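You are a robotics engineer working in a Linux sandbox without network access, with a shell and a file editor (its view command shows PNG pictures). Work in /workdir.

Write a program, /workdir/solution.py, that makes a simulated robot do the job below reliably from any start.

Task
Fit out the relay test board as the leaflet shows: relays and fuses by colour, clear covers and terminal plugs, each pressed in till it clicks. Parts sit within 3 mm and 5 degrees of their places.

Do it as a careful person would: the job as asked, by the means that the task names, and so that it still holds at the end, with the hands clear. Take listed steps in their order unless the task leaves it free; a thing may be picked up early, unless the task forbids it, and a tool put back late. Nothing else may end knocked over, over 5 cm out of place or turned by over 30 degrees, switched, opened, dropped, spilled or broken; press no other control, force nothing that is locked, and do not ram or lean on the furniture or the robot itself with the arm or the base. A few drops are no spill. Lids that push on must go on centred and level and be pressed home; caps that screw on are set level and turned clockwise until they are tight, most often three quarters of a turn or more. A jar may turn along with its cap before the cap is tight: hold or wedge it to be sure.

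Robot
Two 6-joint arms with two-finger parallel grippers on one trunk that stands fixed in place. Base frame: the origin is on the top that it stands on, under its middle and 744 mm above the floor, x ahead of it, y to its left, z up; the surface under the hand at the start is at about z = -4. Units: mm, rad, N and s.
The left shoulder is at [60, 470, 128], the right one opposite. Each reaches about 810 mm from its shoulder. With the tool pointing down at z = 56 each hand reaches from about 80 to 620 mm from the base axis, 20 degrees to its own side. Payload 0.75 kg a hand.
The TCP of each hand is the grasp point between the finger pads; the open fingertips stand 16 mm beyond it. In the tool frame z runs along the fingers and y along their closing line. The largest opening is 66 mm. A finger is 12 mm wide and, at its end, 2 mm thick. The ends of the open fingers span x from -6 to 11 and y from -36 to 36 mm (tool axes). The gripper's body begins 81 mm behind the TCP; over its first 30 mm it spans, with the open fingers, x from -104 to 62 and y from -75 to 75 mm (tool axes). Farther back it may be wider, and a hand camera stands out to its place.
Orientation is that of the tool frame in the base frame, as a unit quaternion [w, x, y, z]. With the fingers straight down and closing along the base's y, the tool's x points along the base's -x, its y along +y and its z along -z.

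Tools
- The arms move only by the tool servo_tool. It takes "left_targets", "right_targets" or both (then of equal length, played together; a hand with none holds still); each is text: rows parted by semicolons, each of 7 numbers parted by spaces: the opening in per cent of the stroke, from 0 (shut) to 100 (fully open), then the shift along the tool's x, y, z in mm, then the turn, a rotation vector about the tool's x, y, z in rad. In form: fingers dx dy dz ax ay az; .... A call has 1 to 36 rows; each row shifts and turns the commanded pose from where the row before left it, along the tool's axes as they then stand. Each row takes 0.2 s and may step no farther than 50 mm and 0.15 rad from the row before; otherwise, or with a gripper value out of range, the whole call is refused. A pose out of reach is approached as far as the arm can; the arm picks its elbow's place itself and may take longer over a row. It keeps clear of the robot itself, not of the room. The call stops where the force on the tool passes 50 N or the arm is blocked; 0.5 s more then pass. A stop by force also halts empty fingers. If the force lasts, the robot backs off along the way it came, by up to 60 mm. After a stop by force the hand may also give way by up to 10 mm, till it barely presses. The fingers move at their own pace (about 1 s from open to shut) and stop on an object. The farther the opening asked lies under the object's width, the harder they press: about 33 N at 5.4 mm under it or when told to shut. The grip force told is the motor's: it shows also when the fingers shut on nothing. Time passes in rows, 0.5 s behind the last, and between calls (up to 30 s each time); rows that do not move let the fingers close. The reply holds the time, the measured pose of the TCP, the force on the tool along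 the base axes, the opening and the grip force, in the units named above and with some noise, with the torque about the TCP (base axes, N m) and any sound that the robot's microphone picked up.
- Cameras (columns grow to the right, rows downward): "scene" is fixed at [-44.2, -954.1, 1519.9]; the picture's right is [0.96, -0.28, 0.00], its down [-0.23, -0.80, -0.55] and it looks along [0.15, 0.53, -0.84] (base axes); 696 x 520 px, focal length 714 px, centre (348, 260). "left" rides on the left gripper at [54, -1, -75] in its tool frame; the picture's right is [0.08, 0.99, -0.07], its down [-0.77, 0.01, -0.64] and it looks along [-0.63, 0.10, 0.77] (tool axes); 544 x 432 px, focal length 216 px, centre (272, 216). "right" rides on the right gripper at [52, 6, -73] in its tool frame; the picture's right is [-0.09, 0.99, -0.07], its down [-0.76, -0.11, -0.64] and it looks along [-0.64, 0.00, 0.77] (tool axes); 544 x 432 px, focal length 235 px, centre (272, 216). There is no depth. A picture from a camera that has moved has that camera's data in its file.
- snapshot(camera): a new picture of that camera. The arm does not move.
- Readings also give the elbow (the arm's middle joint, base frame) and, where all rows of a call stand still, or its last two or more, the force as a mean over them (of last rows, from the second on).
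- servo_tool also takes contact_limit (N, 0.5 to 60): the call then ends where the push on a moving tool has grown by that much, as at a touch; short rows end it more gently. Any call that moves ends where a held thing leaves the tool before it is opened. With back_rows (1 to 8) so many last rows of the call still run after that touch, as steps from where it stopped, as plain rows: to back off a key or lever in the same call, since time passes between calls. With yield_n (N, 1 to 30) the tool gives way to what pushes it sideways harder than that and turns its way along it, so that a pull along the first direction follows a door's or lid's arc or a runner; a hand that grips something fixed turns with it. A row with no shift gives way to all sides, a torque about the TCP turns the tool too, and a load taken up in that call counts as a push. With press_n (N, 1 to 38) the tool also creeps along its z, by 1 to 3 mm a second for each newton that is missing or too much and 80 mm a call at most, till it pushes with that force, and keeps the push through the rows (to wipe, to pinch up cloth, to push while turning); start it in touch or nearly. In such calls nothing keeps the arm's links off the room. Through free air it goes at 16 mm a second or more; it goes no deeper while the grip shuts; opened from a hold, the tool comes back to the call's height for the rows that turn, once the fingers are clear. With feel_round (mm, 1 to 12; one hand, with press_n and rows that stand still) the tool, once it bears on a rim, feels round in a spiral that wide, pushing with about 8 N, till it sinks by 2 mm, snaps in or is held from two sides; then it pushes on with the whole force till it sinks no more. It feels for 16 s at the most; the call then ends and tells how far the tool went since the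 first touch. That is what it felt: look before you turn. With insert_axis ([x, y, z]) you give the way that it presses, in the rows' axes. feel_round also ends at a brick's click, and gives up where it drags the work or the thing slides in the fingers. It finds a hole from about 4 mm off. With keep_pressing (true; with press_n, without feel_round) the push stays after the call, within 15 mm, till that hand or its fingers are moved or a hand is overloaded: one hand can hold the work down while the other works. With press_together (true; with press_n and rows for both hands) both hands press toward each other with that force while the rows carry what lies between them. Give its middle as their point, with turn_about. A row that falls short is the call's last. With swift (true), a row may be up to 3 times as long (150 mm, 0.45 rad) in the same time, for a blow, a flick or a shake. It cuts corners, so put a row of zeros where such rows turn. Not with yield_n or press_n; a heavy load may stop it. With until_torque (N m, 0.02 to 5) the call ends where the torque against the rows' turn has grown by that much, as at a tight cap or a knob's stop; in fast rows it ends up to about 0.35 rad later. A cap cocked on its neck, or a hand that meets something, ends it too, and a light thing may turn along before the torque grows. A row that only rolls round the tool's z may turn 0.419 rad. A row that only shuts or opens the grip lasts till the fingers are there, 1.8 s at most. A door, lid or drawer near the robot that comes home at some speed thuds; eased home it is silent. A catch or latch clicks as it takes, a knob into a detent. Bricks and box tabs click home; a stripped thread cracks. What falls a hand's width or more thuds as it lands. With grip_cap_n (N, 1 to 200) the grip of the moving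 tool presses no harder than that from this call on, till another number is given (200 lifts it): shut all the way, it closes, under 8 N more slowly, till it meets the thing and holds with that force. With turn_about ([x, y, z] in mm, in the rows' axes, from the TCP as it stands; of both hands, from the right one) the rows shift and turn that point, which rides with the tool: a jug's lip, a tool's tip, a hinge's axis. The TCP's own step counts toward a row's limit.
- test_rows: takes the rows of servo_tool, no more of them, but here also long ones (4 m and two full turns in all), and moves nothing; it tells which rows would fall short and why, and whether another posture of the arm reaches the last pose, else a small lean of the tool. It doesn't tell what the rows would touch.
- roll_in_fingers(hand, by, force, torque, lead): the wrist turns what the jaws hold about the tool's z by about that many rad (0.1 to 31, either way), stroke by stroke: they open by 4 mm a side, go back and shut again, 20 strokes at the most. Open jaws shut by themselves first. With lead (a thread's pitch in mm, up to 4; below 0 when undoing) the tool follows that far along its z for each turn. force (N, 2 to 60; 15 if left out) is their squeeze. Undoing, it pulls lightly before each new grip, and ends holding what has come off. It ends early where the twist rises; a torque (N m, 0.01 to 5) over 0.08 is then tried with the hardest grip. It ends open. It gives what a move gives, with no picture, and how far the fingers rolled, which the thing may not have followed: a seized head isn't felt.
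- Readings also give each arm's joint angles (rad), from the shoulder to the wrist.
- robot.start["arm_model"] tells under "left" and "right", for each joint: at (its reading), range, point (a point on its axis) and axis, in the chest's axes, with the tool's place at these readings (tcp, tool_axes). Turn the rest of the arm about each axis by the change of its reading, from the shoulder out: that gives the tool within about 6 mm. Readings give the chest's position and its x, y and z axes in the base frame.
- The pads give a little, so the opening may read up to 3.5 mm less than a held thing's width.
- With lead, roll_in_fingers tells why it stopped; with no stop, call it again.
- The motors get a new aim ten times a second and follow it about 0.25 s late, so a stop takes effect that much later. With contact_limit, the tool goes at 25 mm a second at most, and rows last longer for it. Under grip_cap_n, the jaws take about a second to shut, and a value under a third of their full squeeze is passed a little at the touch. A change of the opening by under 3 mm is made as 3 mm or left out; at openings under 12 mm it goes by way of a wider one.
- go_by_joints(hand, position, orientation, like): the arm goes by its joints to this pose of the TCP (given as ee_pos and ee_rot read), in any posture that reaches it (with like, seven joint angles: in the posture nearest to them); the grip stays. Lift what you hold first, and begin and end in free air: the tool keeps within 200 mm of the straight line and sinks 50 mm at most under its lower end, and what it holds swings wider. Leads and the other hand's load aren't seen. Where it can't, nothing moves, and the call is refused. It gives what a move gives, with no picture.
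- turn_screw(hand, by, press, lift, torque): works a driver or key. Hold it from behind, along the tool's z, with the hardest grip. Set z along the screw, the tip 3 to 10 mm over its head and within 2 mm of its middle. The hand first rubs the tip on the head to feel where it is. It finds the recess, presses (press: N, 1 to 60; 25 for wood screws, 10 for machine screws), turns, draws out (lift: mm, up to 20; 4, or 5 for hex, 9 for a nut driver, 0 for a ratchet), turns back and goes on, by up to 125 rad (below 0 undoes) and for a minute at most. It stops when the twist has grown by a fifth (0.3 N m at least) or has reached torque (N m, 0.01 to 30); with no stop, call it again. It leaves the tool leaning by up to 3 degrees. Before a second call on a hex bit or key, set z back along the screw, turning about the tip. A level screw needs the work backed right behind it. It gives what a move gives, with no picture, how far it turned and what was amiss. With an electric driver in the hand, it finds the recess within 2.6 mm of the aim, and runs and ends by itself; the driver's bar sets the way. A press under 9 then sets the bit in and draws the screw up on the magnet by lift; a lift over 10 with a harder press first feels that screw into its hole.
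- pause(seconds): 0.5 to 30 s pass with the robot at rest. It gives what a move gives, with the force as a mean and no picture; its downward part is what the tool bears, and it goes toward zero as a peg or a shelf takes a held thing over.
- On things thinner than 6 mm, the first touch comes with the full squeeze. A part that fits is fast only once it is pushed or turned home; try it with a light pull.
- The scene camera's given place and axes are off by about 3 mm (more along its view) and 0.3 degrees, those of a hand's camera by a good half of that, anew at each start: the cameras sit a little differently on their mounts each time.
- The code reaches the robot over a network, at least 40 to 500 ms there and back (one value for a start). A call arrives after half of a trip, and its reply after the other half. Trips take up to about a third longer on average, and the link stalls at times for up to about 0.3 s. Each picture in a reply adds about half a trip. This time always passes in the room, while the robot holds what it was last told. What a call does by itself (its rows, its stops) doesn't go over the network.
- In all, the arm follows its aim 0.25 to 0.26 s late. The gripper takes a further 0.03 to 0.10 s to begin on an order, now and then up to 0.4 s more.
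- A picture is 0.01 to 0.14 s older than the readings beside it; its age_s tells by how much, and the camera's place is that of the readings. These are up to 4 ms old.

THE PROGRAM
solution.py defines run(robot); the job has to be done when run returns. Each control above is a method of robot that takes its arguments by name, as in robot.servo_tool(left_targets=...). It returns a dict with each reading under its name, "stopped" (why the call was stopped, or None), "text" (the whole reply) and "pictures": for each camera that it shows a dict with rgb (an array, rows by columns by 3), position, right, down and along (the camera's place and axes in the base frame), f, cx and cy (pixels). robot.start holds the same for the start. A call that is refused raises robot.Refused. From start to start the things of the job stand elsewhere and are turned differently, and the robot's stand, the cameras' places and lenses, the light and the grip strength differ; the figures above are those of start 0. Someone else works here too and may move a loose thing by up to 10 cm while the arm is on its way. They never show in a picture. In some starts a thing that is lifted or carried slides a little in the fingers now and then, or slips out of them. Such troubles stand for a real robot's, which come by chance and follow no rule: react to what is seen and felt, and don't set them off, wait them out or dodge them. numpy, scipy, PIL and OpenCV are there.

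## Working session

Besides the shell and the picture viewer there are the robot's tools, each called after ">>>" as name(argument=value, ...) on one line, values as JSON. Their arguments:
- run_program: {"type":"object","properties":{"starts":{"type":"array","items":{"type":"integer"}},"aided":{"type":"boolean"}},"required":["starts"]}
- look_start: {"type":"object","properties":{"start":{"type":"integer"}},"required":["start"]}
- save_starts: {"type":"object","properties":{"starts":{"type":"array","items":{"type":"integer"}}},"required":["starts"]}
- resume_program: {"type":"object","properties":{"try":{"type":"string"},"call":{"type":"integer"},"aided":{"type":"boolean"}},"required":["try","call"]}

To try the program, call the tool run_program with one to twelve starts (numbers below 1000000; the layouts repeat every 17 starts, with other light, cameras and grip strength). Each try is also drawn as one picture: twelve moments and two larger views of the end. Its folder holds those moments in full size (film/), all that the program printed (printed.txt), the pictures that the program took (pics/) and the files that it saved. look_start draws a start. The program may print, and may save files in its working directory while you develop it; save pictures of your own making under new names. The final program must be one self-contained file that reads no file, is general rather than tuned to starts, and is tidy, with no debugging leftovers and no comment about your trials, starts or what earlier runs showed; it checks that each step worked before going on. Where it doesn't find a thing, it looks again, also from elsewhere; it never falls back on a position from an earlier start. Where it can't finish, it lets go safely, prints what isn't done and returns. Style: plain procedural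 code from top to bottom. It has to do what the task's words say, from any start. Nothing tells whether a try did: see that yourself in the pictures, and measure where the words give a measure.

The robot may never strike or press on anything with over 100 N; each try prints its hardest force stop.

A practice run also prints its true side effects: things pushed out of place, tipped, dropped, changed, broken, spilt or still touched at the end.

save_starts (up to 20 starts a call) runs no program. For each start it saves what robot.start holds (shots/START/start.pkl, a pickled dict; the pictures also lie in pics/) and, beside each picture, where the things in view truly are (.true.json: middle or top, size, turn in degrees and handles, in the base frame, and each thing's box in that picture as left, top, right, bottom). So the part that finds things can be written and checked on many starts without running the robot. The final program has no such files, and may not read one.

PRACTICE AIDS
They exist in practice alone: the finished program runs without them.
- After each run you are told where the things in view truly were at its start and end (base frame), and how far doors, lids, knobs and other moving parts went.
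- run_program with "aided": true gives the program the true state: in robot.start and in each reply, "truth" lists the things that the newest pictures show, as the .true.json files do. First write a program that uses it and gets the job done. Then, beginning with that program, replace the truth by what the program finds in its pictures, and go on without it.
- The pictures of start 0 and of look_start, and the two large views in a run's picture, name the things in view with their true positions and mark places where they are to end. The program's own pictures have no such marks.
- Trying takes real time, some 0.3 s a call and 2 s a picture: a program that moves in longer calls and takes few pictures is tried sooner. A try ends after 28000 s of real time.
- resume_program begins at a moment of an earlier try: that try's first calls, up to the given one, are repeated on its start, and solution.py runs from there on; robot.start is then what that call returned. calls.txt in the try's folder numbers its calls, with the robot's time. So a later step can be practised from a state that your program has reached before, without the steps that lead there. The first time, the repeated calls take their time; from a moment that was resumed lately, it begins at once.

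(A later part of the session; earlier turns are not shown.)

```bash
cd /workdir && cat src/d_vision.py src/e_board.py
```

```text
# ---------------------------------------------------------------- pictures

FINE = 2
TONES = np.array([[1, 1, 1], [2.1, -2.1, 0], [1.2, 1.2, -2.4]], np.float32).T / 3
COLOURS = np.array(list(PAINT.values()), np.float32)
PLAN = {"rgb": np.zeros((260, 150)), "f": 2000.0, "centre": np.array([75, 130]), "fingers": [],
        "pose": frame((300, 0, 10000), np.diag([1.0, -1.0, -1.0]))}
CELLS = np.dstack([*np.meshgrid(300 + 5.0 * np.arange(-75, 75), -5.0 * np.arange(-130, 130)), PLAN["rgb"]])


def tone(rgb):
    """Log brightness, red against green, and yellow against blue."""
    return np.log(np.maximum(rgb, 0) + np.float32(0.06)) @ TONES


def view_of(picture, tints):
    axes = Rotation.from_matrix(np.array([picture[k] for k in ("right", "down", "along")]).T).as_matrix()
    return {"rgb": picture["rgb"].astype(np.float32) / tints["white"], "bench": tints["bench"], "f": picture["f"],
            "centre": np.array([picture["cx"], picture["cy"]]) - 0.5,
            "pose": frame(picture["position"], axes), "fingers": []}


def pixels(view, points):
    """Where points given in the camera's frame show."""
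    return view["f"] * points[..., :2] / np.maximum(points[..., 2:], 1) + view["centre"]


def project(view, points):
    return pixels(view, carry(inverse(view["pose"]), points))


def ray_to_height(view, pixel, z):
    ray = view["pose"][:3, :3] @ np.r_[(pixel - view["centre"]) / view["f"], 1]
    return view["pose"][:3, 3] + ray * (z - view["pose"][2, 3]) / min(ray[2], -1e-3)


def sample(image, at, border=cv2.BORDER_REPLICATE):
    at = at.astype(np.float32)
    return cv2.remap(image, at[..., 0], at[..., 1], cv2.INTER_LINEAR, borderMode=border)


def from_above(view, image, z):
    """An image of this view, laid onto the plan of the bench at height z."""
    return sample(image, project(view, CELLS + (0, 0, z)).clip(-9, 9999), cv2.BORDER_CONSTANT)


def tints_of(picture):
    """The colour that a camera gives to bright, plain things, and the hue that it gives to the bench."""
    rgb = cv2.blur(picture["rgb"], (5, 5)).reshape(-1, 3)[::7].astype(np.float32)
    plain = rgb[rgb.min(1) > 0.62 * rgb.max(1)]
    low, high = np.percentile(plain.sum(1), [84, 96])
    tints = {"white": plain[(plain.sum(1) >= low) & (plain.sum(1) <= high)].mean(0), "bench": None}
    view = view_of(picture, tints)
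    hues = tone(from_above(view, view["rgb"], 0))[50:-50, 25:-35, 1:]
    return dict(tints, bench=np.median(hues[np.linalg.norm(hues, axis=2) > 0.16], 0))


def window(view, point, radius):
    """The part of a view that shows everything within this distance of a point."""
    paint_maps(view)
    at = project(view, point + radius * np.vstack([np.eye(3), -np.eye(3)]))
    low = np.clip(at.min(0) - 10, 0, np.array(view["rgb"].shape[1::-1]) - 20).astype(int)
    high = np.maximum(at.max(0) + 10, low + 20).astype(int)
    cut = np.s_[low[1]:high[1], low[0]:high[0]]
    return dict(view, rgb=view["rgb"][cut].copy(), maps=view["maps"][(..., *cut)], hidden=view["hidden"][cut],
                centre=view["centre"] - low, fingers=view["fingers"] if view["hidden"][cut].any() else [])


def in_front(polygon):
    """The part of a polygon that lies before the lens."""
    depth, kept = polygon[:, 2] - 6, []
    for i in range(len(polygon)):
        if depth[i - 1] * depth[i] < 0:
            kept.append(polygon[i - 1] + (polygon[i] - polygon[i - 1]) * depth[i - 1] / (depth[i - 1] - depth[i]))
        if depth[i] >= 0:
            kept.append(polygon[i])
    return np.array(kept)


def draw(view, things, fine=FINE):
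    """Which face of the (mesh, pose) pairs shows at each pixel, with the faces' planes, paints and normals."""
    height, width = np.array(view["rgb"].shape[:2]) * fine
    shown = np.full((height, width), -1, np.int16)
    nearness = np.zeros((height, width), np.float32)
    across = (((np.arange(width) + 0.5) / fine - 0.5 - view["centre"][0]) / view["f"]).astype(np.float32)
    down = (((np.arange(height) + 0.5) / fine - 0.5 - view["centre"][1]) / view["f"]).astype(np.float32)
    planes, base = [], 0
    for shape, pose in things:
        local = inverse(view["pose"]) @ pose
        corners, normals = carry(local, shape["corners"]), shape["normals"] @ local[:3, :3].T
        reach = np.sum(normals * corners[shape["first"]], 1)
        planes.append((normals / np.minimum(reach, -1e-3)[:, None]).astype(np.float32))
        for face in np.flatnonzero(reach < -1e-3):
            polygon = corners[shape["first"][face]:][:shape["counts"][face]]
            if polygon[:, 2].min() < 6:
                polygon = in_front(polygon)
                if len(polygon) < 3:
                    continue
            outline = (pixels(view, polygon) + 0.5) * fine - 0.5
            x0, y0 = np.maximum(outline.min(0), 0).astype(int)
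            x1, y1 = np.minimum(outline.max(0) + 2, (width, height)).astype(int)
            if x1 <= x0 or y1 <= y0:
                continue
            mask = np.zeros((y1 - y0, x1 - x0), np.uint8)
            cv2.fillConvexPoly(mask, np.round((outline - (x0, y0)) * 8).astype(np.int32), 1, shift=3)
            a, b, c = planes[-1][face]
            near = (a * across[x0:x1] + c + b * down[y0:y1, None]) * mask
            nearer = near > nearness[y0:y1, x0:x1]
            np.copyto(nearness[y0:y1, x0:x1], near, where=nearer)
            shown[y0:y1, x0:x1][nearer] = base + face
        base += len(normals)
    paints = np.concatenate([shape["paint"] for shape, _ in things] + [[-1]])
    normals = np.vstack([shape["normals"] @ pose[:3, :3].T for shape, pose in things] + [np.zeros(3)])
    return shown, np.vstack(planes + [np.zeros(3)]), paints, normals


def shaded(paints, normals):
    return COLOURS[paints] * (0.72 + 0.36 * normals[:, 2:]).astype(np.float32)


def visible_edges(view, shape, pose, others):
    """Points along the shape's visible edges, with their outward normals in the picture and both sides' colours."""
    shown, planes, paints, normals = draw(view, [(shape, pose)] + list(others) + view["fingers"])
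    local = inverse(view["pose"]) @ pose
    corners = carry(local, shape["corners"])
    start, end = pixels(view, corners), pixels(view, corners[shape["following"]])
    length = np.linalg.norm(end - start, axis=1)
    facing = -np.sum((shape["normals"] @ local[:3, :3].T)[shape["owner"]] * unit(corners), 1)
    usable = (facing > 0) & (np.minimum(corners[:, 2], corners[shape["following"], 2]) > 10) & (length > 1.2)
    count = np.where(usable, np.clip(np.round(length / 4), 1, 40), 0).astype(int)
    edge = np.repeat(np.arange(len(count)), count)
    part = ((np.arange(len(edge)) - (np.cumsum(count) - count)[edge] + 0.5) / count[edge])[:, None]
    points = shape["corners"][edge] * (1 - part) + shape["corners"][shape["following"][edge]] * part
    seen = carry(local, points)
    at, outward = pixels(view, seen), unit(end - start)[edge][:, ::-1] * (-1, 1)
    keep = np.all((at > 4) & (at < np.array(view["rgb"].shape[1::-1]) - 5), 1)
    sides = []
    for offset in (-0.8, 0.8):
        spot = np.round((at + offset * outward + 0.5) * FINE - 0.5).astype(int) * keep[:, None]
        sides.append(shown[spot[:, 1], spot[:, 0]])
    inner, outer = sides
    beyond = np.sum(planes[outer] * seen, 1)
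    same_paint = paints[inner] == paints[outer]
    keep &= (inner == shape["owner"][edge]) | ((paints[inner] == shape["paint"][shape["owner"][edge]])
                                              & ~same_paint & (np.sum(planes[inner] * seen, 1) < 1.04)
                                              & (np.sum(normals[inner] * normals[shape["owner"][edge]], 1) > 0.7))
    keep &= (beyond < 1.002) & ~(same_paint & (np.sum(normals[inner] * normals[outer], 1) > 0.6))
    keep &= ~(same_paint & (paints[inner] >= PAINTS.index("clear")))
    colours = shaded(paints, normals)
    weight = np.minimum(length[edge] / count[edge], 4) / 4 * np.where(same_paint & (beyond > 0.998), 0.5, 1)
    return {"points": points[keep], "at": at[keep], "outward": outward[keep], "weight": weight[keep],
            "inner": colours[inner[keep]], "outer": colours[outer[keep]], "open": outer[keep] < 0,
            "paint": paints[inner[keep]], "beside": paints[outer[keep]], "sheen": np.clip(1.2 - 2 * facing[edge[keep]], 0.1, 0.6),
            "edge": edge[keep], "part": part[keep]}


def likeness(tones, colours, slack=1.0):
    miss = (tones - tone(colours)) / (np.array([0.6, 0.26, 0.3], np.float32) * slack)
    return np.exp(-0.5 * np.sum(miss * miss, -1))


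def edge_candidates(view, edges, reach):
    """For each edge point, the offsets along its normal at which such an edge shows, and how clearly."""
    steps = np.arange(-2 * reach - 4, 2 * reach + 5) / 2
    line = edges["at"][:, None] + steps[:, None] * edges["outward"][:, None]
    along = edges["outward"][:, None, ::-1] * (1, -1)
    rgb = sum(sample(view["rgb"], line + along * tap) for tap in (-1.3, 0, 1.3)) / 3
    tones = tone(rgb)
    change = (rgb[:, 5:-3] - rgb[:, 3:-5]) / np.sqrt(rgb[:, 4:-4].mean(2, keepdims=True) + 0.05)
    strength = np.linalg.norm(change, axis=2)
    inner, outer = edges["inner"][:, None], edges["outer"][:, None]
    glossy = edges["beside"] == PAINTS.index("laminate")
    unknown = (edges["open"] | glossy)[:, None]
    expected = np.where(unknown[..., None], rgb[:, 8:] - inner, outer - inner)
    agrees = np.sum(unit(change) * unit(expected), 2)
    sure = np.linalg.norm(expected, axis=2) > 0.2 * np.linalg.norm(inner, axis=2)
    sure &= (edges["paint"] != edges["beside"])[:, None]
    match = np.where(sure, np.clip(0.4 + agrees, 0.03, 1), 0.8)
    match *= 1 - (1 - edges["sheen"][:, None]) * (1 - likeness(tones[:, 1:-7], inner, 1.3))
    match *= np.where(unknown, 1, 0.25 + 0.75 * likeness(tones[:, 7:-1], outer, 1.3))
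    clear = edges["paint"] == PAINTS.index("clear")
    strength[clear] = np.maximum(change[clear] @ np.float32([-1.6, -0.9, 2.5]), 0)
    match[clear] = 1
    before, here, after = strength[:, :-2], strength[:, 1:-1], strength[:, 2:]
    merit = (here > before) * (here >= after) * match[:, 1:-1] * here ** 2 / (here ** 2 + 0.07 ** 2)
    merit *= np.sqrt(here / ((strength * (match > 0.2)).max(1, keepdims=True) + 1e-3)).clip(0, 1)
    offset = steps[5:-5] + 0.25 * (after - before) / np.maximum(2 * here - before - after, 1e-6)
    best = np.argsort(-merit, 1)[:, :4]
    return np.take_along_axis(offset, best, 1).clip(-reach, reach), np.take_along_axis(merit, best, 1)


def settle_edges(view, edges, offsets, merits, pose, prior, firmness, widths):
    """Moves the pose till its edges lie on the candidates; gives pose, support and information."""
    axes = view["pose"][:3, :3]
    for width in widths:
        arms = edges["points"] @ pose[:3, :3].T
        seen = (arms + pose[:3, 3] - view["pose"][:3, 3]) @ axes
        miss = offsets - np.sum((pixels(view, seen) - edges["at"]) * edges["outward"], 1)[:, None]
        pull = merits * np.exp(-0.5 * (miss / width) ** 2)
        total = pull.sum(1)
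        slope = np.c_[edges["outward"], -np.sum(edges["outward"] * seen[:, :2], 1) / seen[:, 2]]
        slope = (slope * view["f"] / seen[:, 2:]) @ axes.T
        jacobian = np.c_[slope, np.cross(arms, slope)]
        weight = edges["weight"] * total / (total + 0.2) / max(width, 0.9) ** 2
        information = jacobian.T @ (jacobian * weight[:, None])
        push = jacobian.T @ (weight * np.sum(pull * miss, 1) / (total + 1e-9)) + firmness @ gap(pose, prior)
        pose = nudged(pose, np.linalg.solve(information + firmness, push))
    edges["hit"] = (merits * np.exp(-0.5 * (miss / 0.9) ** 2)).max(1)
    edges["aim"] = np.sum(pull * offsets, 1) / (total + 1e-9)
    return pose, float(edges["hit"] @ edges["weight"]), information


def fit(view, shape, prior, firmness, others=(), start=None, reaches=(7, 3)):
    """Fits a shape's edges to the picture. Quality is the share of its outline that the picture bears out."""
    pose = prior if start is None else start
    for reach in reaches:
        edges = visible_edges(view, shape, pose, others)
        if len(edges["at"]) < 12:
            return {"pose": pose, "quality": 0.0, "support": 0.0, "information": np.zeros((6, 6))}
        offsets, merits = edge_candidates(view, edges, reach)
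        stride = 0.55 * reach * np.median(carry(inverse(view["pose"]) @ pose, edges["points"])[:, 2]) / view["f"]
        shifts = [(0, 0)] + ([] if reach < 5 else list(circle(0, 0, stride, 6)))
        widths = np.geomspace(max(0.33 * reach, 1.2), 0.7, 9)
        trials = [settle_edges(view, edges, offsets, merits, frame(view["pose"][:3, :2] @ shift) @ pose,
                               prior, firmness, widths) for shift in shifts]
        pose, support, information = max(trials, key=lambda t: t[1] - 0.5 * gap(t[0], prior) @ firmness @ gap(t[0], prior))
    return {"pose": pose, "quality": support / edges["weight"].sum(), "support": support,
            "information": information, "edges": edges}


def paint_maps(view):
    """How much each pixel looks like each paint; pixels behind the fingers are undecided."""
    if "maps" not in view:
        tones = tone(cv2.GaussianBlur(view["rgb"], (0, 0), 0.8))
        view["maps"] = np.array([likeness(tones, 0.85 * colour, 1.2) for colour in COLOURS])
        (red, yellow), (bench_red, bench_yellow) = tones.transpose(2, 0, 1)[1:], view["bench"]
        plain = np.interp(red, [bench_red, 0], [bench_yellow, -0.03])
        view["maps"][PAINTS.index("clear")] = np.clip((yellow - plain - 0.03) / 0.08, 0, 1) * (
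            (yellow < 0.42) & (red > 0.85 * bench_red) & (red < 0.06 + 0.4 * yellow))
        view["hidden"] = np.zeros(tones.shape[:2], bool)
        if view["fingers"]:
            view["hidden"] = draw(view, view["fingers"], 1)[0] >= 0
        view["maps"][:, view["hidden"]] = 0.25
    return view["maps"]


def slide(view, shape, pose, reach):
    """Slides a shape across the picture to where its colours match best; gives the pose and the match."""
    maps = paint_maps(view)
    shown, _, paints, _ = draw(view, [(shape, pose)], 1)
    inside = (shown >= 0).astype(np.uint8)
    rows, columns = np.nonzero(cv2.dilate(inside, np.ones((7, 7), np.uint8)))
    if inside.sum() < 20:
        return pose, 0.0
    chosen = np.random.default_rng(0).permutation(len(rows))[:500]
    rows, columns = rows[chosen], columns[chosen]
    paint = paints[shown[rows, columns]]
    counts = np.bincount(paint[paint >= 0], minlength=len(PAINTS))
    weight = np.where(paint >= 0, 1 / np.sqrt(counts[paint] + 10), 0)
    weight = np.where(paint >= 0, weight / weight.sum(), -0.3 / max(np.sum(paint < 0), 1))
    paint = np.where(paint >= 0, paint, counts.argmax())
    best = np.zeros(2, int)
    for stride, span in ((3, int(reach / 3) + 1), (1, 2)):
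        shifts = best + stride * np.mgrid[-span:span + 1, -span:span + 1].reshape(2, -1).T
        scores = maps[paint, (rows + shifts[:, 1:]).clip(0, maps.shape[1] - 1),
                      (columns + shifts[:, :1]).clip(0, maps.shape[2] - 1)] @ weight
        best = shifts[scores.argmax()]
    middle = carry(pose, shape["corners"].mean(0))
    return frame(ray_to_height(view, project(view, middle) + best, middle[2]) - middle) @ pose, float(scores.max())


# ---------------------------------------------------------------- the cameras and the board

def fingers_at(pose, width):
    return [(mesh(blade_faces(width) + knuckle_faces(width)), pose)]


def mount_camera(arm):
    """Finds where the hand's camera truly sits, from how it sees the fingers."""
    picture = arm["robot"].start["pictures"][arm["side"]]
    arm["tints"] = tints_of(picture)
    view = view_of(picture, arm["tints"])
    view["pose"] = inverse(arm["pose"]) @ view["pose"]
    blades, knuckles = mesh(blade_faces(arm["width"])), [(mesh(knuckle_faces(arm["width"])), np.eye(4))]
    fits = [fit(view, blades, np.eye(4), spread(2.5, 0.01), knuckles, frame((x, 0, 0)), (9, 5, 3)) for x in (-3, 0, 3)]
    best = max(fits, key=quality_of)
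    arm["eye"] = inverse(best["pose"]) @ view["pose"] if best["quality"] > 0.55 else view["pose"]


def located(arm, view):
    """The view, placed by what is known of the arm's errors."""
    tool = true_pose(arm, view["joints"], arm["error"])
    return dict(view, pose=tool @ arm["eye"], fingers=fingers_at(tool, view["width"]))


def look(arm):
    picture = arm["robot"].snapshot(camera=arm["side"])["pictures"][arm["side"]]
    return located(arm, dict(view_of(picture, arm["tints"]), joints=arm["joints"], width=arm["width"]))


def quality_of(found):
    return found["quality"]


def score_of(found):
    return found["score"]


def search(view, shape, guesses, reach, firmness, keep=3):
    """Slides each guess to its best place, fits the most likely ones and gives the best fit."""
    slid = sorted((slide(view, shape, guess, reach) for guess in guesses), key=lambda result: -result[1])
    fits = []
    for pose, match in slid[:keep]:
        found = fit(view, shape, pose, firmness, reaches=(7, 4, 3))
        fits.append(dict(found, score=found["quality"] + match))
    return max(fits, key=score_of)


def track(view, shape, pose, reach, firmness):
    """The best fit near a known pose: by its edges alone, or after sliding it by its colours."""
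    slid, plain = search(view, shape, [pose], reach, firmness), fit(view, shape, pose, firmness, reaches=(6, 3))
    return max(slid, dict(plain, score=plain["quality"] + slid["score"] - slid["quality"]), key=score_of)


def spot_board(view, shape):
    """The board, wherever it lies between the arms and however it is turned."""
    maps = [from_above(view, image, 22) for image in paint_maps(view)]
    plan = dict(PLAN, maps=np.array([image - cv2.blur(image, (11, 11)) for image in maps]))
    slid = [slide(plan, shape, frame((300, 0, 15)) @ about("z", yaw), 36) for yaw in range(0, 360, 8)]
    fits = []
    for rough, _ in sorted(slid, key=lambda result: -result[1])[:3]:
        sight = rough[:3, 3] - view["pose"][:3, 3]
        guesses = [frame(sight * far) @ rough @ about("z", yaw) for far in (-0.08, 0, 0.08) for yaw in (-4, 0, 4)]
        fits.append(search(view, shape, guesses, 12, spread(20, 5), keep=2))
    best = max(fits, key=quality_of)["pose"]
    pitch = (CHANNELS[0] - CHANNELS[1]) * shape["size"]
    fits = [fit(view, shape, best @ frame((0, shift * pitch, 0)), spread(20, 5)) for shift in (-1, 0, 1)]
    return max(fits, key=lambda found: found["quality"] * found["support"])


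def calibrate(job):
    """Solves for the board's place, the size of things and the joints' errors from all sightings of the board."""
    arms = list(job["arms"].values())
    doubt = np.radians([0.4, 0.8, 1.2, 2.5, 2.5, 2.5, 0.01, 0.5, 0.6, 0.6, 0.6, 0.01])

    def misses(x):
        board, errors = frame(x[:3], about("z", x[3])), x[5:].reshape(2, 12)
        result = [(errors / doubt).ravel(), [(x[4] - 1) / 0.08, (x[2] - 15) / 10]]
        for arm, error in zip(arms, errors):
            for joints, seen, weight in arm["sightings"]:
                camera = true_pose(arm, joints, error) @ arm["eye"]
                result.append(weight @ gap(camera @ frame(seen[:3, 3] * x[4], seen), board))
        return np.concatenate(result)

    first = np.r_[job["board"][:3, 3], heading(job["board"]), job["size"], arms[0]["error"], arms[1]["error"]]
    x = least_squares(misses, first, loss="soft_l1", f_scale=2, x_scale="jac", max_nfev=25).x
    job["board"], job["size"] = frame(x[:3], about("z", x[3])), x[4]
    for arm, error in zip(arms, x[5:].reshape(2, 12)):
        arm["error"], arm["pose"] = error, true_pose(arm, arm["joints"], error)
    debug("calibrate", x[:5], np.degrees(x[5:11]), np.degrees(x[17:23]), np.abs(misses(x)[26:]).max())


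def note_sighting(job, arm, view, found):
    seen = inverse(view["pose"]) @ found["pose"]
    covariance = 4 * np.linalg.inv(found["information"] + 1e-3 * np.eye(6)) + np.linalg.inv(spread(0.6, 0.2))
    weight = np.linalg.inv(np.linalg.cholesky(covariance))
    arm["sightings"].append((view["joints"], frame(seen[:3, 3] / job["size"], seen), weight))
    job.setdefault("board", found["pose"])
    calibrate(job)
```

```bash
cd /workdir && cat src/f_parts.py src/g_plan.py
```

```text
# ---------------------------------------------------------------- finding the parts
# seat: x and z of a fitted part on the board. rims: how far above that its foot meets an edge.
# period: the turn after which it is the same again. sure: the score from which a sighting counts.
# grips: for fingers that close along its y and along its x, the tips' x and z and the width to clear.
# top: x and z of the point to press on. lean: how far it tips back in its tray. twins: the turns about
# y and z, at the height "middle", that leave its body's outline the same.
# A part is "astray" if it may lie any way up.

KINDS = {
    "relay": {"faces": relay_faces, "colours": ("blue", "yellow"), "seat": (38.6, 4.65), "rims": (6.5,),
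              "period": 360, "sure": 0.85, "grips": ((-3.6, 19, 24.5), (-0.5, 20, 31)), "top": (0, 39.2),
              "lean": 0, "middle": 24, "twins": [(0, 0)]},
    "cover": {"faces": cover_faces, "colours": ("clear",), "seat": (38.6, 11.15), "rims": (33, 5.8),
              "period": 180, "sure": 1.15, "grips": ((0, 22, 33), (0, 22, 39)), "top": (0, 39.3),
              "lean": 0, "middle": 19.65, "twins": [(0, 0), (90, 0), (180, 0), (270, 0)]},
    "fuse": {"faces": fuse_faces, "colours": ("blue", "red"), "seat": (-5.7, 2.4), "rims": (11.1,),
             "period": 180, "sure": 0.72, "grips": ((0, 19, 29), (0, 21, 9)), "top": (0, 32.2),
             "lean": 0, "middle": 22, "twins": [(0, 0), (180, 0)]},
    "plug": {"faces": plug_faces, "colours": ("green",), "seat": (-44.6, 2.0), "rims": (15.3, 8.8),
             "period": 360, "sure": 0.97, "grips": ((1, 15, 24), (0, 19, 16.6)), "top": (2, 25.2),
             "lean": 3, "middle": 17.26, "twins": list(product((0, 90, 180, 270), (0, 180)))}}


def grown(mask, by):
    return cv2.dilate(np.uint8(mask), np.ones((2 * by + 1,) * 2, np.uint8)) > 0


def bare_bench(view):
    """Where the view shows the bench itself."""
    hues, bench = tone(cv2.blur(view["rgb"], (3, 3)))[..., 1:], view["bench"]
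    along = hues @ bench / (bench @ bench)
    return (along > 0.5) & (np.linalg.norm(hues - along[..., None] * bench, axis=2) < 0.3 * np.linalg.norm(bench) * along)


def rests_of(shape):
    """The ways a part can rest on a flat top, upright first, each with its middle over the origin."""
    turns = [about("x", 0), about("y", 90), about("y", -90), about("x", 90), about("x", -90), about("x", 180)]
    corners = np.vstack([shape["corners"], np.zeros(3)])
    middle = (corners.min(0) + corners.max(0)) / 2
    return [frame(-np.r_[carry(turn, middle)[:2], carry(turn, corners)[:, 2].min()]) @ turn for turn in turns]


def centre_of(part):
    return up(KINDS[part["kind"]]["middle"] * part["shape"]["size"])


def middle_of(part):
    return (part["pose"] @ centre_of(part))[:3, 3]


def apart(one, other):
    return np.linalg.norm((middle_of(one) - middle_of(other))[:2])


def neighbours_of(job, part):
    return [other for other in job["parts"] if apart(part, other) < 125]


def swivelled(part, turn):
    """The part's pose after a turn about its middle, given in the base's axes."""
    return frame(middle_of(part)) @ turn @ frame(-middle_of(part)) @ part["pose"]


def on_board(job, point):
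    return np.all(np.abs(carry(inverse(job["board"]), point)[..., :2]) < np.array([69, 117]) * job["size"], -1)


def fixtures(job, board=None):
    """The board and what has been fitted to it, as (mesh, pose) pairs."""
    if "plate" not in job:
        return []
    board = job["board"] if board is None else board
    return [(job["plate"], board)] + [(seat["shape"], board @ seat["place"]) for seat in job["seats"] if seat["done"]]


def paints_of(view, part):
    """The paint of the part at each pixel, or -1 where it doesn't show."""
    shown, _, paints, _ = draw(view, [(part["shape"], part["pose"])], 1)
    return np.where(view["hidden"], -1, paints[shown])


def share_in_view(view, part):
    at = project(view, carry(part["pose"], part["shape"]["corners"][ConvexHull(part["shape"]["corners"]).vertices]))
    return sample(np.float32(~view["hidden"]), at[None], cv2.BORDER_CONSTANT).mean()


def details_match(view, part):
    """How well a plug's screws and wire holes, or the paler patch of a cover's open side, bear out its pose."""
    paints, tones = paints_of(view, part), tone(view["rgb"])
    own = paints == PAINTS.index(part["colour"])
    if part["kind"] == "plug" and own.any():
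        green = np.clip(tones[..., 1] / min(np.median(tones[own, 1]), -0.1), 0, 1)
        return 6 * np.sum(0.7 - green[(paints >= 0) & ~own]) / own.sum()
    if part["kind"] == "cover" and own.any():
        corners = part["shape"]["corners"][-4:]
        rim = np.linspace(corners, np.roll(corners, 1, 0), 10)[1:-1].reshape(-1, 3)
        at = project(view, carry(part["pose"], np.array([0.7 * rim, 1.15 * rim])))
        inner, outer = sample(cv2.blur(tones[..., 2], (3, 3)), at)
        within = sample(np.float32(~grown(~own, 1)), at, cv2.BORDER_CONSTANT).min(0)
        return np.mean(within * np.clip((outer - inner) / 0.08, -1, 1))
    return 0.0


def best_turn(view, part, period, reach, firmness, keep):
    """The best fit of a part near its pose, however it is turned about the upright."""
    part = dict(part, score=-1.0)
    for yaws, span in ((range(0, period, 30), reach), (range(0, period, 90), 2), (range(15, period, 15), 2)):
        guesses = [swivelled(part, about("z", yaw)) for yaw in yaws]
        part = max(part, {**part, **search(view, part["shape"], guesses, span, firmness, keep)}, key=score_of)
        if part["quality"] < 0.1:
            break
    return part


def weighed(views, part, pose, firmness):
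    """The part, fitted from this pose to each view in turn and scored by them all."""
    marks = []
    for view in views[::-1]:
        part = {**part, **track(view, part["shape"], pose, 4 * (len(views) - 1), firmness)}
        marks.append((part["score"], details_match(view, part)))
    score, details = np.mean(marks, 0)
    return dict(part, score=score, details=details)


def likeliest(parts):
    return max(parts, key=lambda part: part["score"] + part["details"])


def identify(job, views, point, kind, colour, astray, expected=False):
    """The part of this kind that the views show at a point, if any."""
    views, facts = [window(view, point, 55) for view in views], KINDS[kind]
    view, shape = views[0], job["shapes"][kind, colour]
    reach = (14 if kind == "cover" else 11) * view["f"] / np.linalg.norm(point - view["pose"][:3, 3])
    ground = job["board"][2, 3] + 8 if on_board(job, point) else job["floor"]
    firmness = spread((6, 6, 8), (10, 10, 12)) if astray else spread((6, 6, 3), (1, 1, 12))
    parts, keep = [], 3 + expected * (1 if astray else 6)
    for rest in rests_of(shape) if astray else [about("y", facts["lean"])]:
        part = {"kind": kind, "colour": colour, "shape": shape, "pose": rest, "astray": astray, "seen": 1, "rank": 0, "tried": []}
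        height = middle_of(part)[2]
        part["pose"] = frame(ray_to_height(view, project(view, point), ground + height) - middle_of(part)) @ rest
        parts.append(best_turn(view, part, 360 if astray else facts["period"], reach, firmness, keep))
    best = likeliest(weighed(views, part, part["pose"], firmness) for part in parts)
    twins = [best["pose"] @ centre_of(best) @ about("y", y) @ about("z", z) @ inverse(centre_of(best))
             for y, z in facts["twins"][1:] if astray or y == 0]
    best = likeliest([best] + [weighed(views, best, pose, firmness) for pose in twins])
    leans = [swivelled(best, frame(axes=rotation((x, y, 0)))) for x, y in circle(0, 0, 0.4, 6) if len(views) > 1]
    best = likeliest([best] + [weighed(views, best, pose, firmness) for pose in leans])
    if best["score"] < facts["sure"] - 0.12 * (astray or expected) or share_in_view(view, best) < 0.7:
        return None
    own = paints_of(view, best) == PAINTS.index(colour)
    colour = max(facts["colours"], key=lambda name: view["maps"][PAINTS.index(name)][own].sum())
    return dict(best, colour=colour, shape=job["shapes"][kind, colour])


def spot_parts(job, view, around, radius, kinds=tuple(KINDS), astray=False):
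    """The loose parts that a view shows within this distance of a point, but for those that are known."""
    maps, level = paint_maps(view), job["floor"] + 24
    shown, _, paints, _ = draw(view, fixtures(job), 1)
    sight = unit(CELLS + (0, 0, level) - view["pose"][:3, 3])
    near = (np.linalg.norm(CELLS[..., :2] - around[:2], axis=2) < radius) & (sight[..., 2] < -0.6)
    explained = view["hidden"] | bare_bench(view)
    if job["parts"]:
        explained |= grown(draw(view, [(part["shape"], part["pose"]) for part in job["parts"]], 1)[0] >= 0, 4)
    found = []
    for paint, colour in (("yellow",) * 2, ("red",) * 2, ("blue",) * 2, ("copper", "blue"), ("green",) * 2, ("clear",) * 2):
        suspects = [kind for kind in kinds if PAINTS.index(paint) in job["shapes"].get((kind, colour), {"paint": []})["paint"]]
        alike = [PAINTS.index(name) for name in (paint, "clear", "laminate" if paint == "green" else "copper")]
        fixed, tried = grown(np.isin(paints[shown], alike) if astray else shown >= 0, 3), ~near
        for _ in range((4 if astray else 9) * bool(suspects)):
            plan = from_above(view, maps[PAINTS.index(paint)] * ~(explained | fixed), level)
            plan = cv2.GaussianBlur(plan, (0, 0), 2.4 if paint == "clear" else 1) * ~tried
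            if plan.max() < {"clear": 0.5, "green": 0.4, "copper": 0.3}.get(paint, 0.17):
                break
            point = CELLS[np.unravel_index(plan.argmax(), plan.shape)] + (0, 0, level)
            tried |= np.linalg.norm(CELLS[..., :2] - point[:2], axis=2) < 22
            parts = list(filter(None, (identify(job, [view], point, kind, colour, astray) for kind in suspects)))
            if parts:
                found.append(max(parts, key=score_of))
                explained |= grown(paints_of(view, found[-1]) >= 0, 1)
    return found


def note_parts(job, sighted):
    """Puts sighted parts on the list, the best sighting of each."""
    for part in sorted(sighted, key=score_of, reverse=True):
        known = [other for other in job["parts"] if apart(part, other) < 20]
        if known:
            known[0]["seen"] += 1
        else:
            job["parts"].append(part)


def forget(job, part):
    job["parts"] = [other for other in job["parts"] if other is not part]


# ---------------------------------------------------------------- keeping clear of things

CELL = 2.0
CORNER = np.array([-77.5, -647.5])
SWAY = np.vstack([circle(0, 0, radius, 8) for radius in (0, 1.5, 3.5, 6)])
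HEADROOM = 62


def survey_clutter(job, views):
    """Maps how tall things may stand: space is free wherever some view sees the bare bench through it."""
    levels = job["floor"] + np.arange(0, 240, 10)
    free, seen = np.zeros((len(levels), *CELLS.shape[:2]), bool), np.zeros(CELLS.shape[:2], bool)
    for view in views:
        paint_maps(view)
        bare = np.uint8(~grown(view["hidden"] | ~bare_bench(view), 1))
        seen |= from_above(view, np.uint8(~view["hidden"]), job["floor"]) > 0
        free |= np.array([from_above(view, bare, z) > 0 for z in levels])
    heights = np.float32(10 * np.cumprod(~free, 0).sum(0) * seen)
    job["bare"] = ~grown(~free[0] | on_board(job, CELLS), 8)
    for part in job["parts"]:
        for other in neighbours_of(job, part):
            cv2.line(heights, *project(PLAN, [middle_of(part), middle_of(other)]).astype(int), 0, 23)
    own_foot = (CELLS[..., 0] < 185) & (np.abs(CELLS[..., 1]) > 340)
    heights[grown(on_board(job, CELLS), 3) | own_foot] = 0
    heights = cv2.dilate(cv2.erode(heights, np.ones((3, 3))), cv2.getStructuringElement(cv2.MORPH_ELLIPSE, (9, 9)))
    job["clutter"] = job["floor"] - 7 + 1.05 * cv2.resize(heights[::-1], None, fx=5 / CELL, fy=5 / CELL)


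def clear_ground(job, part):
    """Takes the clutter off the map where a close look has shown a part instead."""
    column, row = ((middle_of(part)[:2] - CORNER) / CELL).astype(int).clip(0, np.array(job["clutter"].shape[::-1]) - 1)
    if job["clutter"][row, column] > job["floor"] + 5:
        cv2.circle(job["clutter"], (column, row), int(55 / CELL), job["floor"] - 7, -1)


def relief(job, without=None):
    """The height of everything on the bench but one part."""
    things = fixtures(job) + [(part["shape"], part["pose"]) for part in job["parts"] if part is not without]
    tops = []
    for shape, pose in things:
        corners = carry(pose, shape["corners"])
        upward = np.flatnonzero(shape["normals"] @ pose[2, :3] > 0.2)
        tops += [corners[shape["first"][face]:][:shape["counts"][face]] for face in upward]
    heights = np.full_like(job["clutter"], -99)
    for top in sorted(tops, key=lambda top: top[:, 2].max()):
        outline = np.round(((top[:, :2] - CORNER) / CELL - 0.5) * 8).astype(np.int32)
        cv2.fillConvexPoly(heights, outline, float(top[:, 2].max()), shift=3)
    return np.maximum(heights, job["clutter"])


def outline_of(faces, spacing):
    """Points along all edges of a shape."""
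    lines = [np.linspace(a, b, int(np.linalg.norm(a - b) / spacing) + 2)
             for face, _ in faces for a, b in zip(face, np.roll(face, 1, 0))]
    return np.unique(np.vstack(lines).round(1), axis=0)


@lru_cache
def hand_outline(width):
    """The fingers, the rail, the camera, the bracket opposite it and the wrist."""
    body = [(-28, 28, 76, -108, -80), (30, 68, 15, -98, -66), (-106, -30, 24, -150, -106), (-38, 38, 38, -230, -108)]
    faces = knuckle_faces(width) + [face for measures in body for face in box(*measures, "finger")]
    return np.vstack([outline_of(blade_faces(width), 5), outline_of(faces, 14)])


def risk(heights, arm, joints, width, load=np.zeros((0, 3))):
    """How close the arm, its hand and what it holds come to things: 0 when clear, over 40 when they touch."""
    tool, _, places = forward(arm, joints + arm["error"][:6])
    links = np.vstack([np.linspace(places[1], places[2], 14), np.linspace(places[2], places[4], 14)])
    links = (links[:, None] + [(0, 0, -35), (22, 22, -30), (22, -22, -30), (-22, 22, -30), (-22, -22, -30)]).reshape(-1, 3)
    points = np.vstack([carry(true_pose(arm, joints, arm["error"]), np.vstack([hand_outline(round(width)), load])), links])
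    points = points[points[:, 2] < 260]
    cells = ((points[:, :2] + SWAY[:, None] - CORNER) / CELL).astype(int).clip(0, np.array(heights.shape[::-1]) - 1)
    depth = np.clip((heights[cells[..., 1], cells[..., 0]] - points[:, 2]) / 4, 0, 1)
    return depth.max(1, initial=0).reshape(4, 8).max(1) @ (30, 10, 4, 1) + 0.5 * depth.sum(1).mean()


def make_room(job, arm):
    """Parks the other arm, if it is out over the bench."""
    for other in job["arms"].values():
        if other is not arm and not other.get("parked", True):
            park(job, other)


def route(heights, arm, target, load):
    """The joint readings on the way to a posture, raised by as much as it takes to stay clear."""
    ways = []
    for lift in (0, 0.06, 0.13, 0.25, 0.4, 0.6):
        stops = [joints - (0, lift * (forward(arm, joints)[0][2, 3] < 250), 0, 0, 0, 0) for joints in (arm["joints"], target)]
        stops = [arm["joints"], *stops, target] if lift else stops
        path = [joints for a, b in zip(stops, stops[1:]) for joints in swing(arm, a, b)]
        danger = sum(risk(heights, arm, joints, max(arm["width"], arm["opening"]), load) for joints in path[2:-2])
        ways.append((danger + 20 * lift, path))
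        if danger < 1:
            break
    debug("travel", arm["side"], [round(way[0]) for way in ways])
    return min(ways, key=lambda way: way[0])[1]


def travel(job, arm, goal, load=np.zeros((0, 3))):
    """Swings the arm to a pose; false if it doesn't get there, or loses its load."""
    target = posture(arm, goal, 0.02)
    if target is None:
        return False
    make_room(job, arm)
    arm["parked"] = False
    for _ in range(2):
        through = send(arm, led(arm, route(relief(job) + 8, arm, target, load)), free=True)
        if len(load) and not holding(arm):
            return False
        if through:
            return True
    return np.linalg.norm(gap(arm["pose"], goal)[:3]) < 12


def tool_at(place, yaw=0, pitch=0):
    return frame(place) @ about("z", yaw) @ about("y", pitch) @ DOWN


def park(job, arm):
    travel(job, arm, tool_at((200, 380 * arm["sign"], 275)))
    arm["parked"] = True


def viewpoints(job, arm, target, distance, yaws, pitch):
    """Clear poses from which the hand's camera sees a point beside the fingers, the best first."""
    heights, poses = relief(job) + 10, []
    across = np.cross(unit((target - arm["points"][0]) * (1, 1, 0)), (0, 0, 1))
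    for farther, lean, (rank, yaw) in product((0, 40, 90, 150), (0, 12, -12, 24, 36), enumerate(yaws)):
        sight = carry(arm["eye"], (distance + farther) * unit(np.array([0, -0.42, 1])))
        pose = frame(target, rotation(across * np.radians(lean))) @ tool_at((0, 0, 0), yaw, pitch) @ frame(-sight)
        cost = farther / 10 + abs(lean) / 8 + 0.5 * max(rank - 1, 0)
        joints = posture(arm, pose) if sum(other < cost for other, _ in poses) < 12 else None
        if joints is not None:
            poses.append((cost + risk(heights, arm, joints, STROKE) + 0.1 * abs(joints[5] - arm["joints"][5]), pose))
    return [pose for _, pose in sorted(poses, key=lambda choice: choice[0])]


def look_at(job, arm, target, distance, yaws, pitch=-10):
    arm["opening"] = STROKE
    make_room(job, arm)
    for pose in viewpoints(job, arm, target, distance, yaws, pitch):
        if clears_body(arm, pose):
            travel(job, arm, pose)
            break
    return look(arm)


# ---------------------------------------------------------------- choosing a grasp

PITCHES = (0, 12, -12, 22, -22, 32, -32, 45, -45, 90, -90, 135, -135, 180)


def hold_of(part, grasp):
    """The tool's pose in the part's frame, and the width that the fingers must clear."""
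    yaw, pitch = grasp
    x, z, width = np.array(KINDS[part["kind"]]["grips"][yaw // 90 % 2]) * part["shape"]["size"]
    return tool_at((x, 0, z), yaw, pitch) @ frame(-TIP), width


def grasps_at(job, part, pose):
    """For each arm and grasp that can hold the part at this pose: its cost and the opening to use.

    Leaning and stretching cost, and so do grasps in which the camera sees the part edge-on or from low down.
    """
    heights, choices = relief(job, part), {}
    for arm, grasp in product(job["arms"].values(), product((0, 90, 180, 270), PITCHES)):
        hold, width = hold_of(part, grasp)
        lean = tilt(pose @ hold @ DOWN)
        joints = posture(arm, pose @ hold) if lean < 56 else None
        if joints is not None and posture(arm, up(HEADROOM) @ pose @ hold, 0.04) is not None:
            cost = (lean / 20) ** 2 + (0, 3, 1, 3)[grasp[0] // 90] + 60 * max(0.8 - joints[2], 0) ** 2
            cost += 20 * (width < 12) + 12 * min((pose @ hold)[2, 0], 0) ** 2
            choices[arm["side"], grasp] = min((cost + extra + risk(heights, arm, joints, width + spare), width + spare)
                                              for spare, extra in ((13, 0), (9, 1), (6, 4)))
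    return choices


def cheapest(here, there):
    """The cost of the best grasp that works at both places, and that grasp."""
    return min(((here[key][0] + there[key][0], key) for key in here if key in there), default=(np.inf, None))


def resting_places(job, part):
    """Poses in which the part could be put down, to be taken afresh."""
    free = [*job["vacated"], *(CELLS[::6, ::6][job["bare"][::6, ::6]] + (0, 0, job["floor"] - 4))]
    others = [middle_of(other) for other in job["parts"] if other is not part]
    spots = []
    for spot in sorted(free, key=lambda spot: np.linalg.norm(spot - (middle_of(part) + job["board"][:3, 3]) / 2)):
        if len(spots) < 4 and 90 < spot[0] < 440 and all(np.linalg.norm((spot - other)[:2]) > 50 for other in others):
            if all(np.linalg.norm(spot - other) > 100 for other in spots):
                spots.append(spot)
    rests = [rest for rest in rests_of(part["shape"]) if tilt(rest) < tilt(part["pose"]) - 45
             or rest[2, :3] @ part["pose"][2, :3] > 0.7]
    return [frame(spot) @ about("z", yaw) @ rest for rest in rests for spot in spots for yaw in range(0, 360, 45)]


def usable(job, part, key, pose):
    """Whether the robot agrees that this arm can hold the part there with this grasp."""
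    make_room(job, job["arms"][key[0]])
    return clears_body(job["arms"][key[0]], pose @ hold_of(part, key[1])[0])


def cheapest_usable(job, part, here, there, goal):
    """Like cheapest, but strikes out the grasps that the robot can't take up."""
    while True:
        cost, key = cheapest(here, there)
        if key is not None and not usable(job, part, key, part["pose"]):
            del here[key]
        elif key is not None and not usable(job, part, key, goal):
            del there[key]
        else:
            return cost, key


def plan_move(job, part, seat):
    """Where to take a part next: straight to its seat, or else to a place from which that works better."""
    here = grasps_at(job, part, part["pose"])
    places = [seat["place"] @ about("z", yaw) for yaw in range(0, 360, KINDS[part["kind"]]["period"])]
    ends = sorted(((grasps_at(job, part, job["board"] @ place), place) for place in places), key=lambda end: cheapest(here, end[0])[0])
    best = (np.inf, None)
    for there, place in ends:
        if cheapest(here, there)[0] < best[0]:
            best = min(best, (*cheapest_usable(job, part, here, there, job["board"] @ place), there, place, None), key=lambda move: move[0])
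    for rest in resting_places(job, part):
        if best[0] < 45:
            break
        between = grasps_at(job, part, rest)
        onward = 20 + min(150 + tilt(rest), *(cheapest(between, there)[0] for there, _ in ends))
        if cheapest(here, between)[0] + onward < best[0]:
            cost, key = cheapest_usable(job, part, here, between, rest)
            best = min(best, (cost + onward, key, between, None, rest), key=lambda move: move[0])
    if best[1] is None:
        return None
    cost, key, there, place, rest = best
    debug("plan", cost, key, here[key], there[key], "seat" if rest is None else rest[:3, 3])
    return {"arm": job["arms"][key[0]], "grasp": key[1], "take": here[key][1], "leave": there[key][1],
            "place": place, "rest": rest}


def spare_place(job, part, move, origin):
    """Where to put the held part down: as planned, else on the handiest free spot, else where it came from."""
    if move["rest"] is not None:
        return move["rest"]
    arm, heights, hold = move["arm"], relief(job), inverse(part["held"])
    choices = [(35, origin)]
    for number, rest in enumerate(resting_places(job, part)):
        joints = posture(arm, rest @ hold)
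        if joints is not None and posture(arm, up(HEADROOM) @ rest @ hold) is not None:
            choices.append((risk(heights, arm, joints, move["take"]) + number // 8 + abs(joints[5] - arm["joints"][5]), rest))
    return next((rest for _, rest in sorted(choices, key=lambda choice: choice[0]) if clears_body(arm, rest @ hold)), origin)
```

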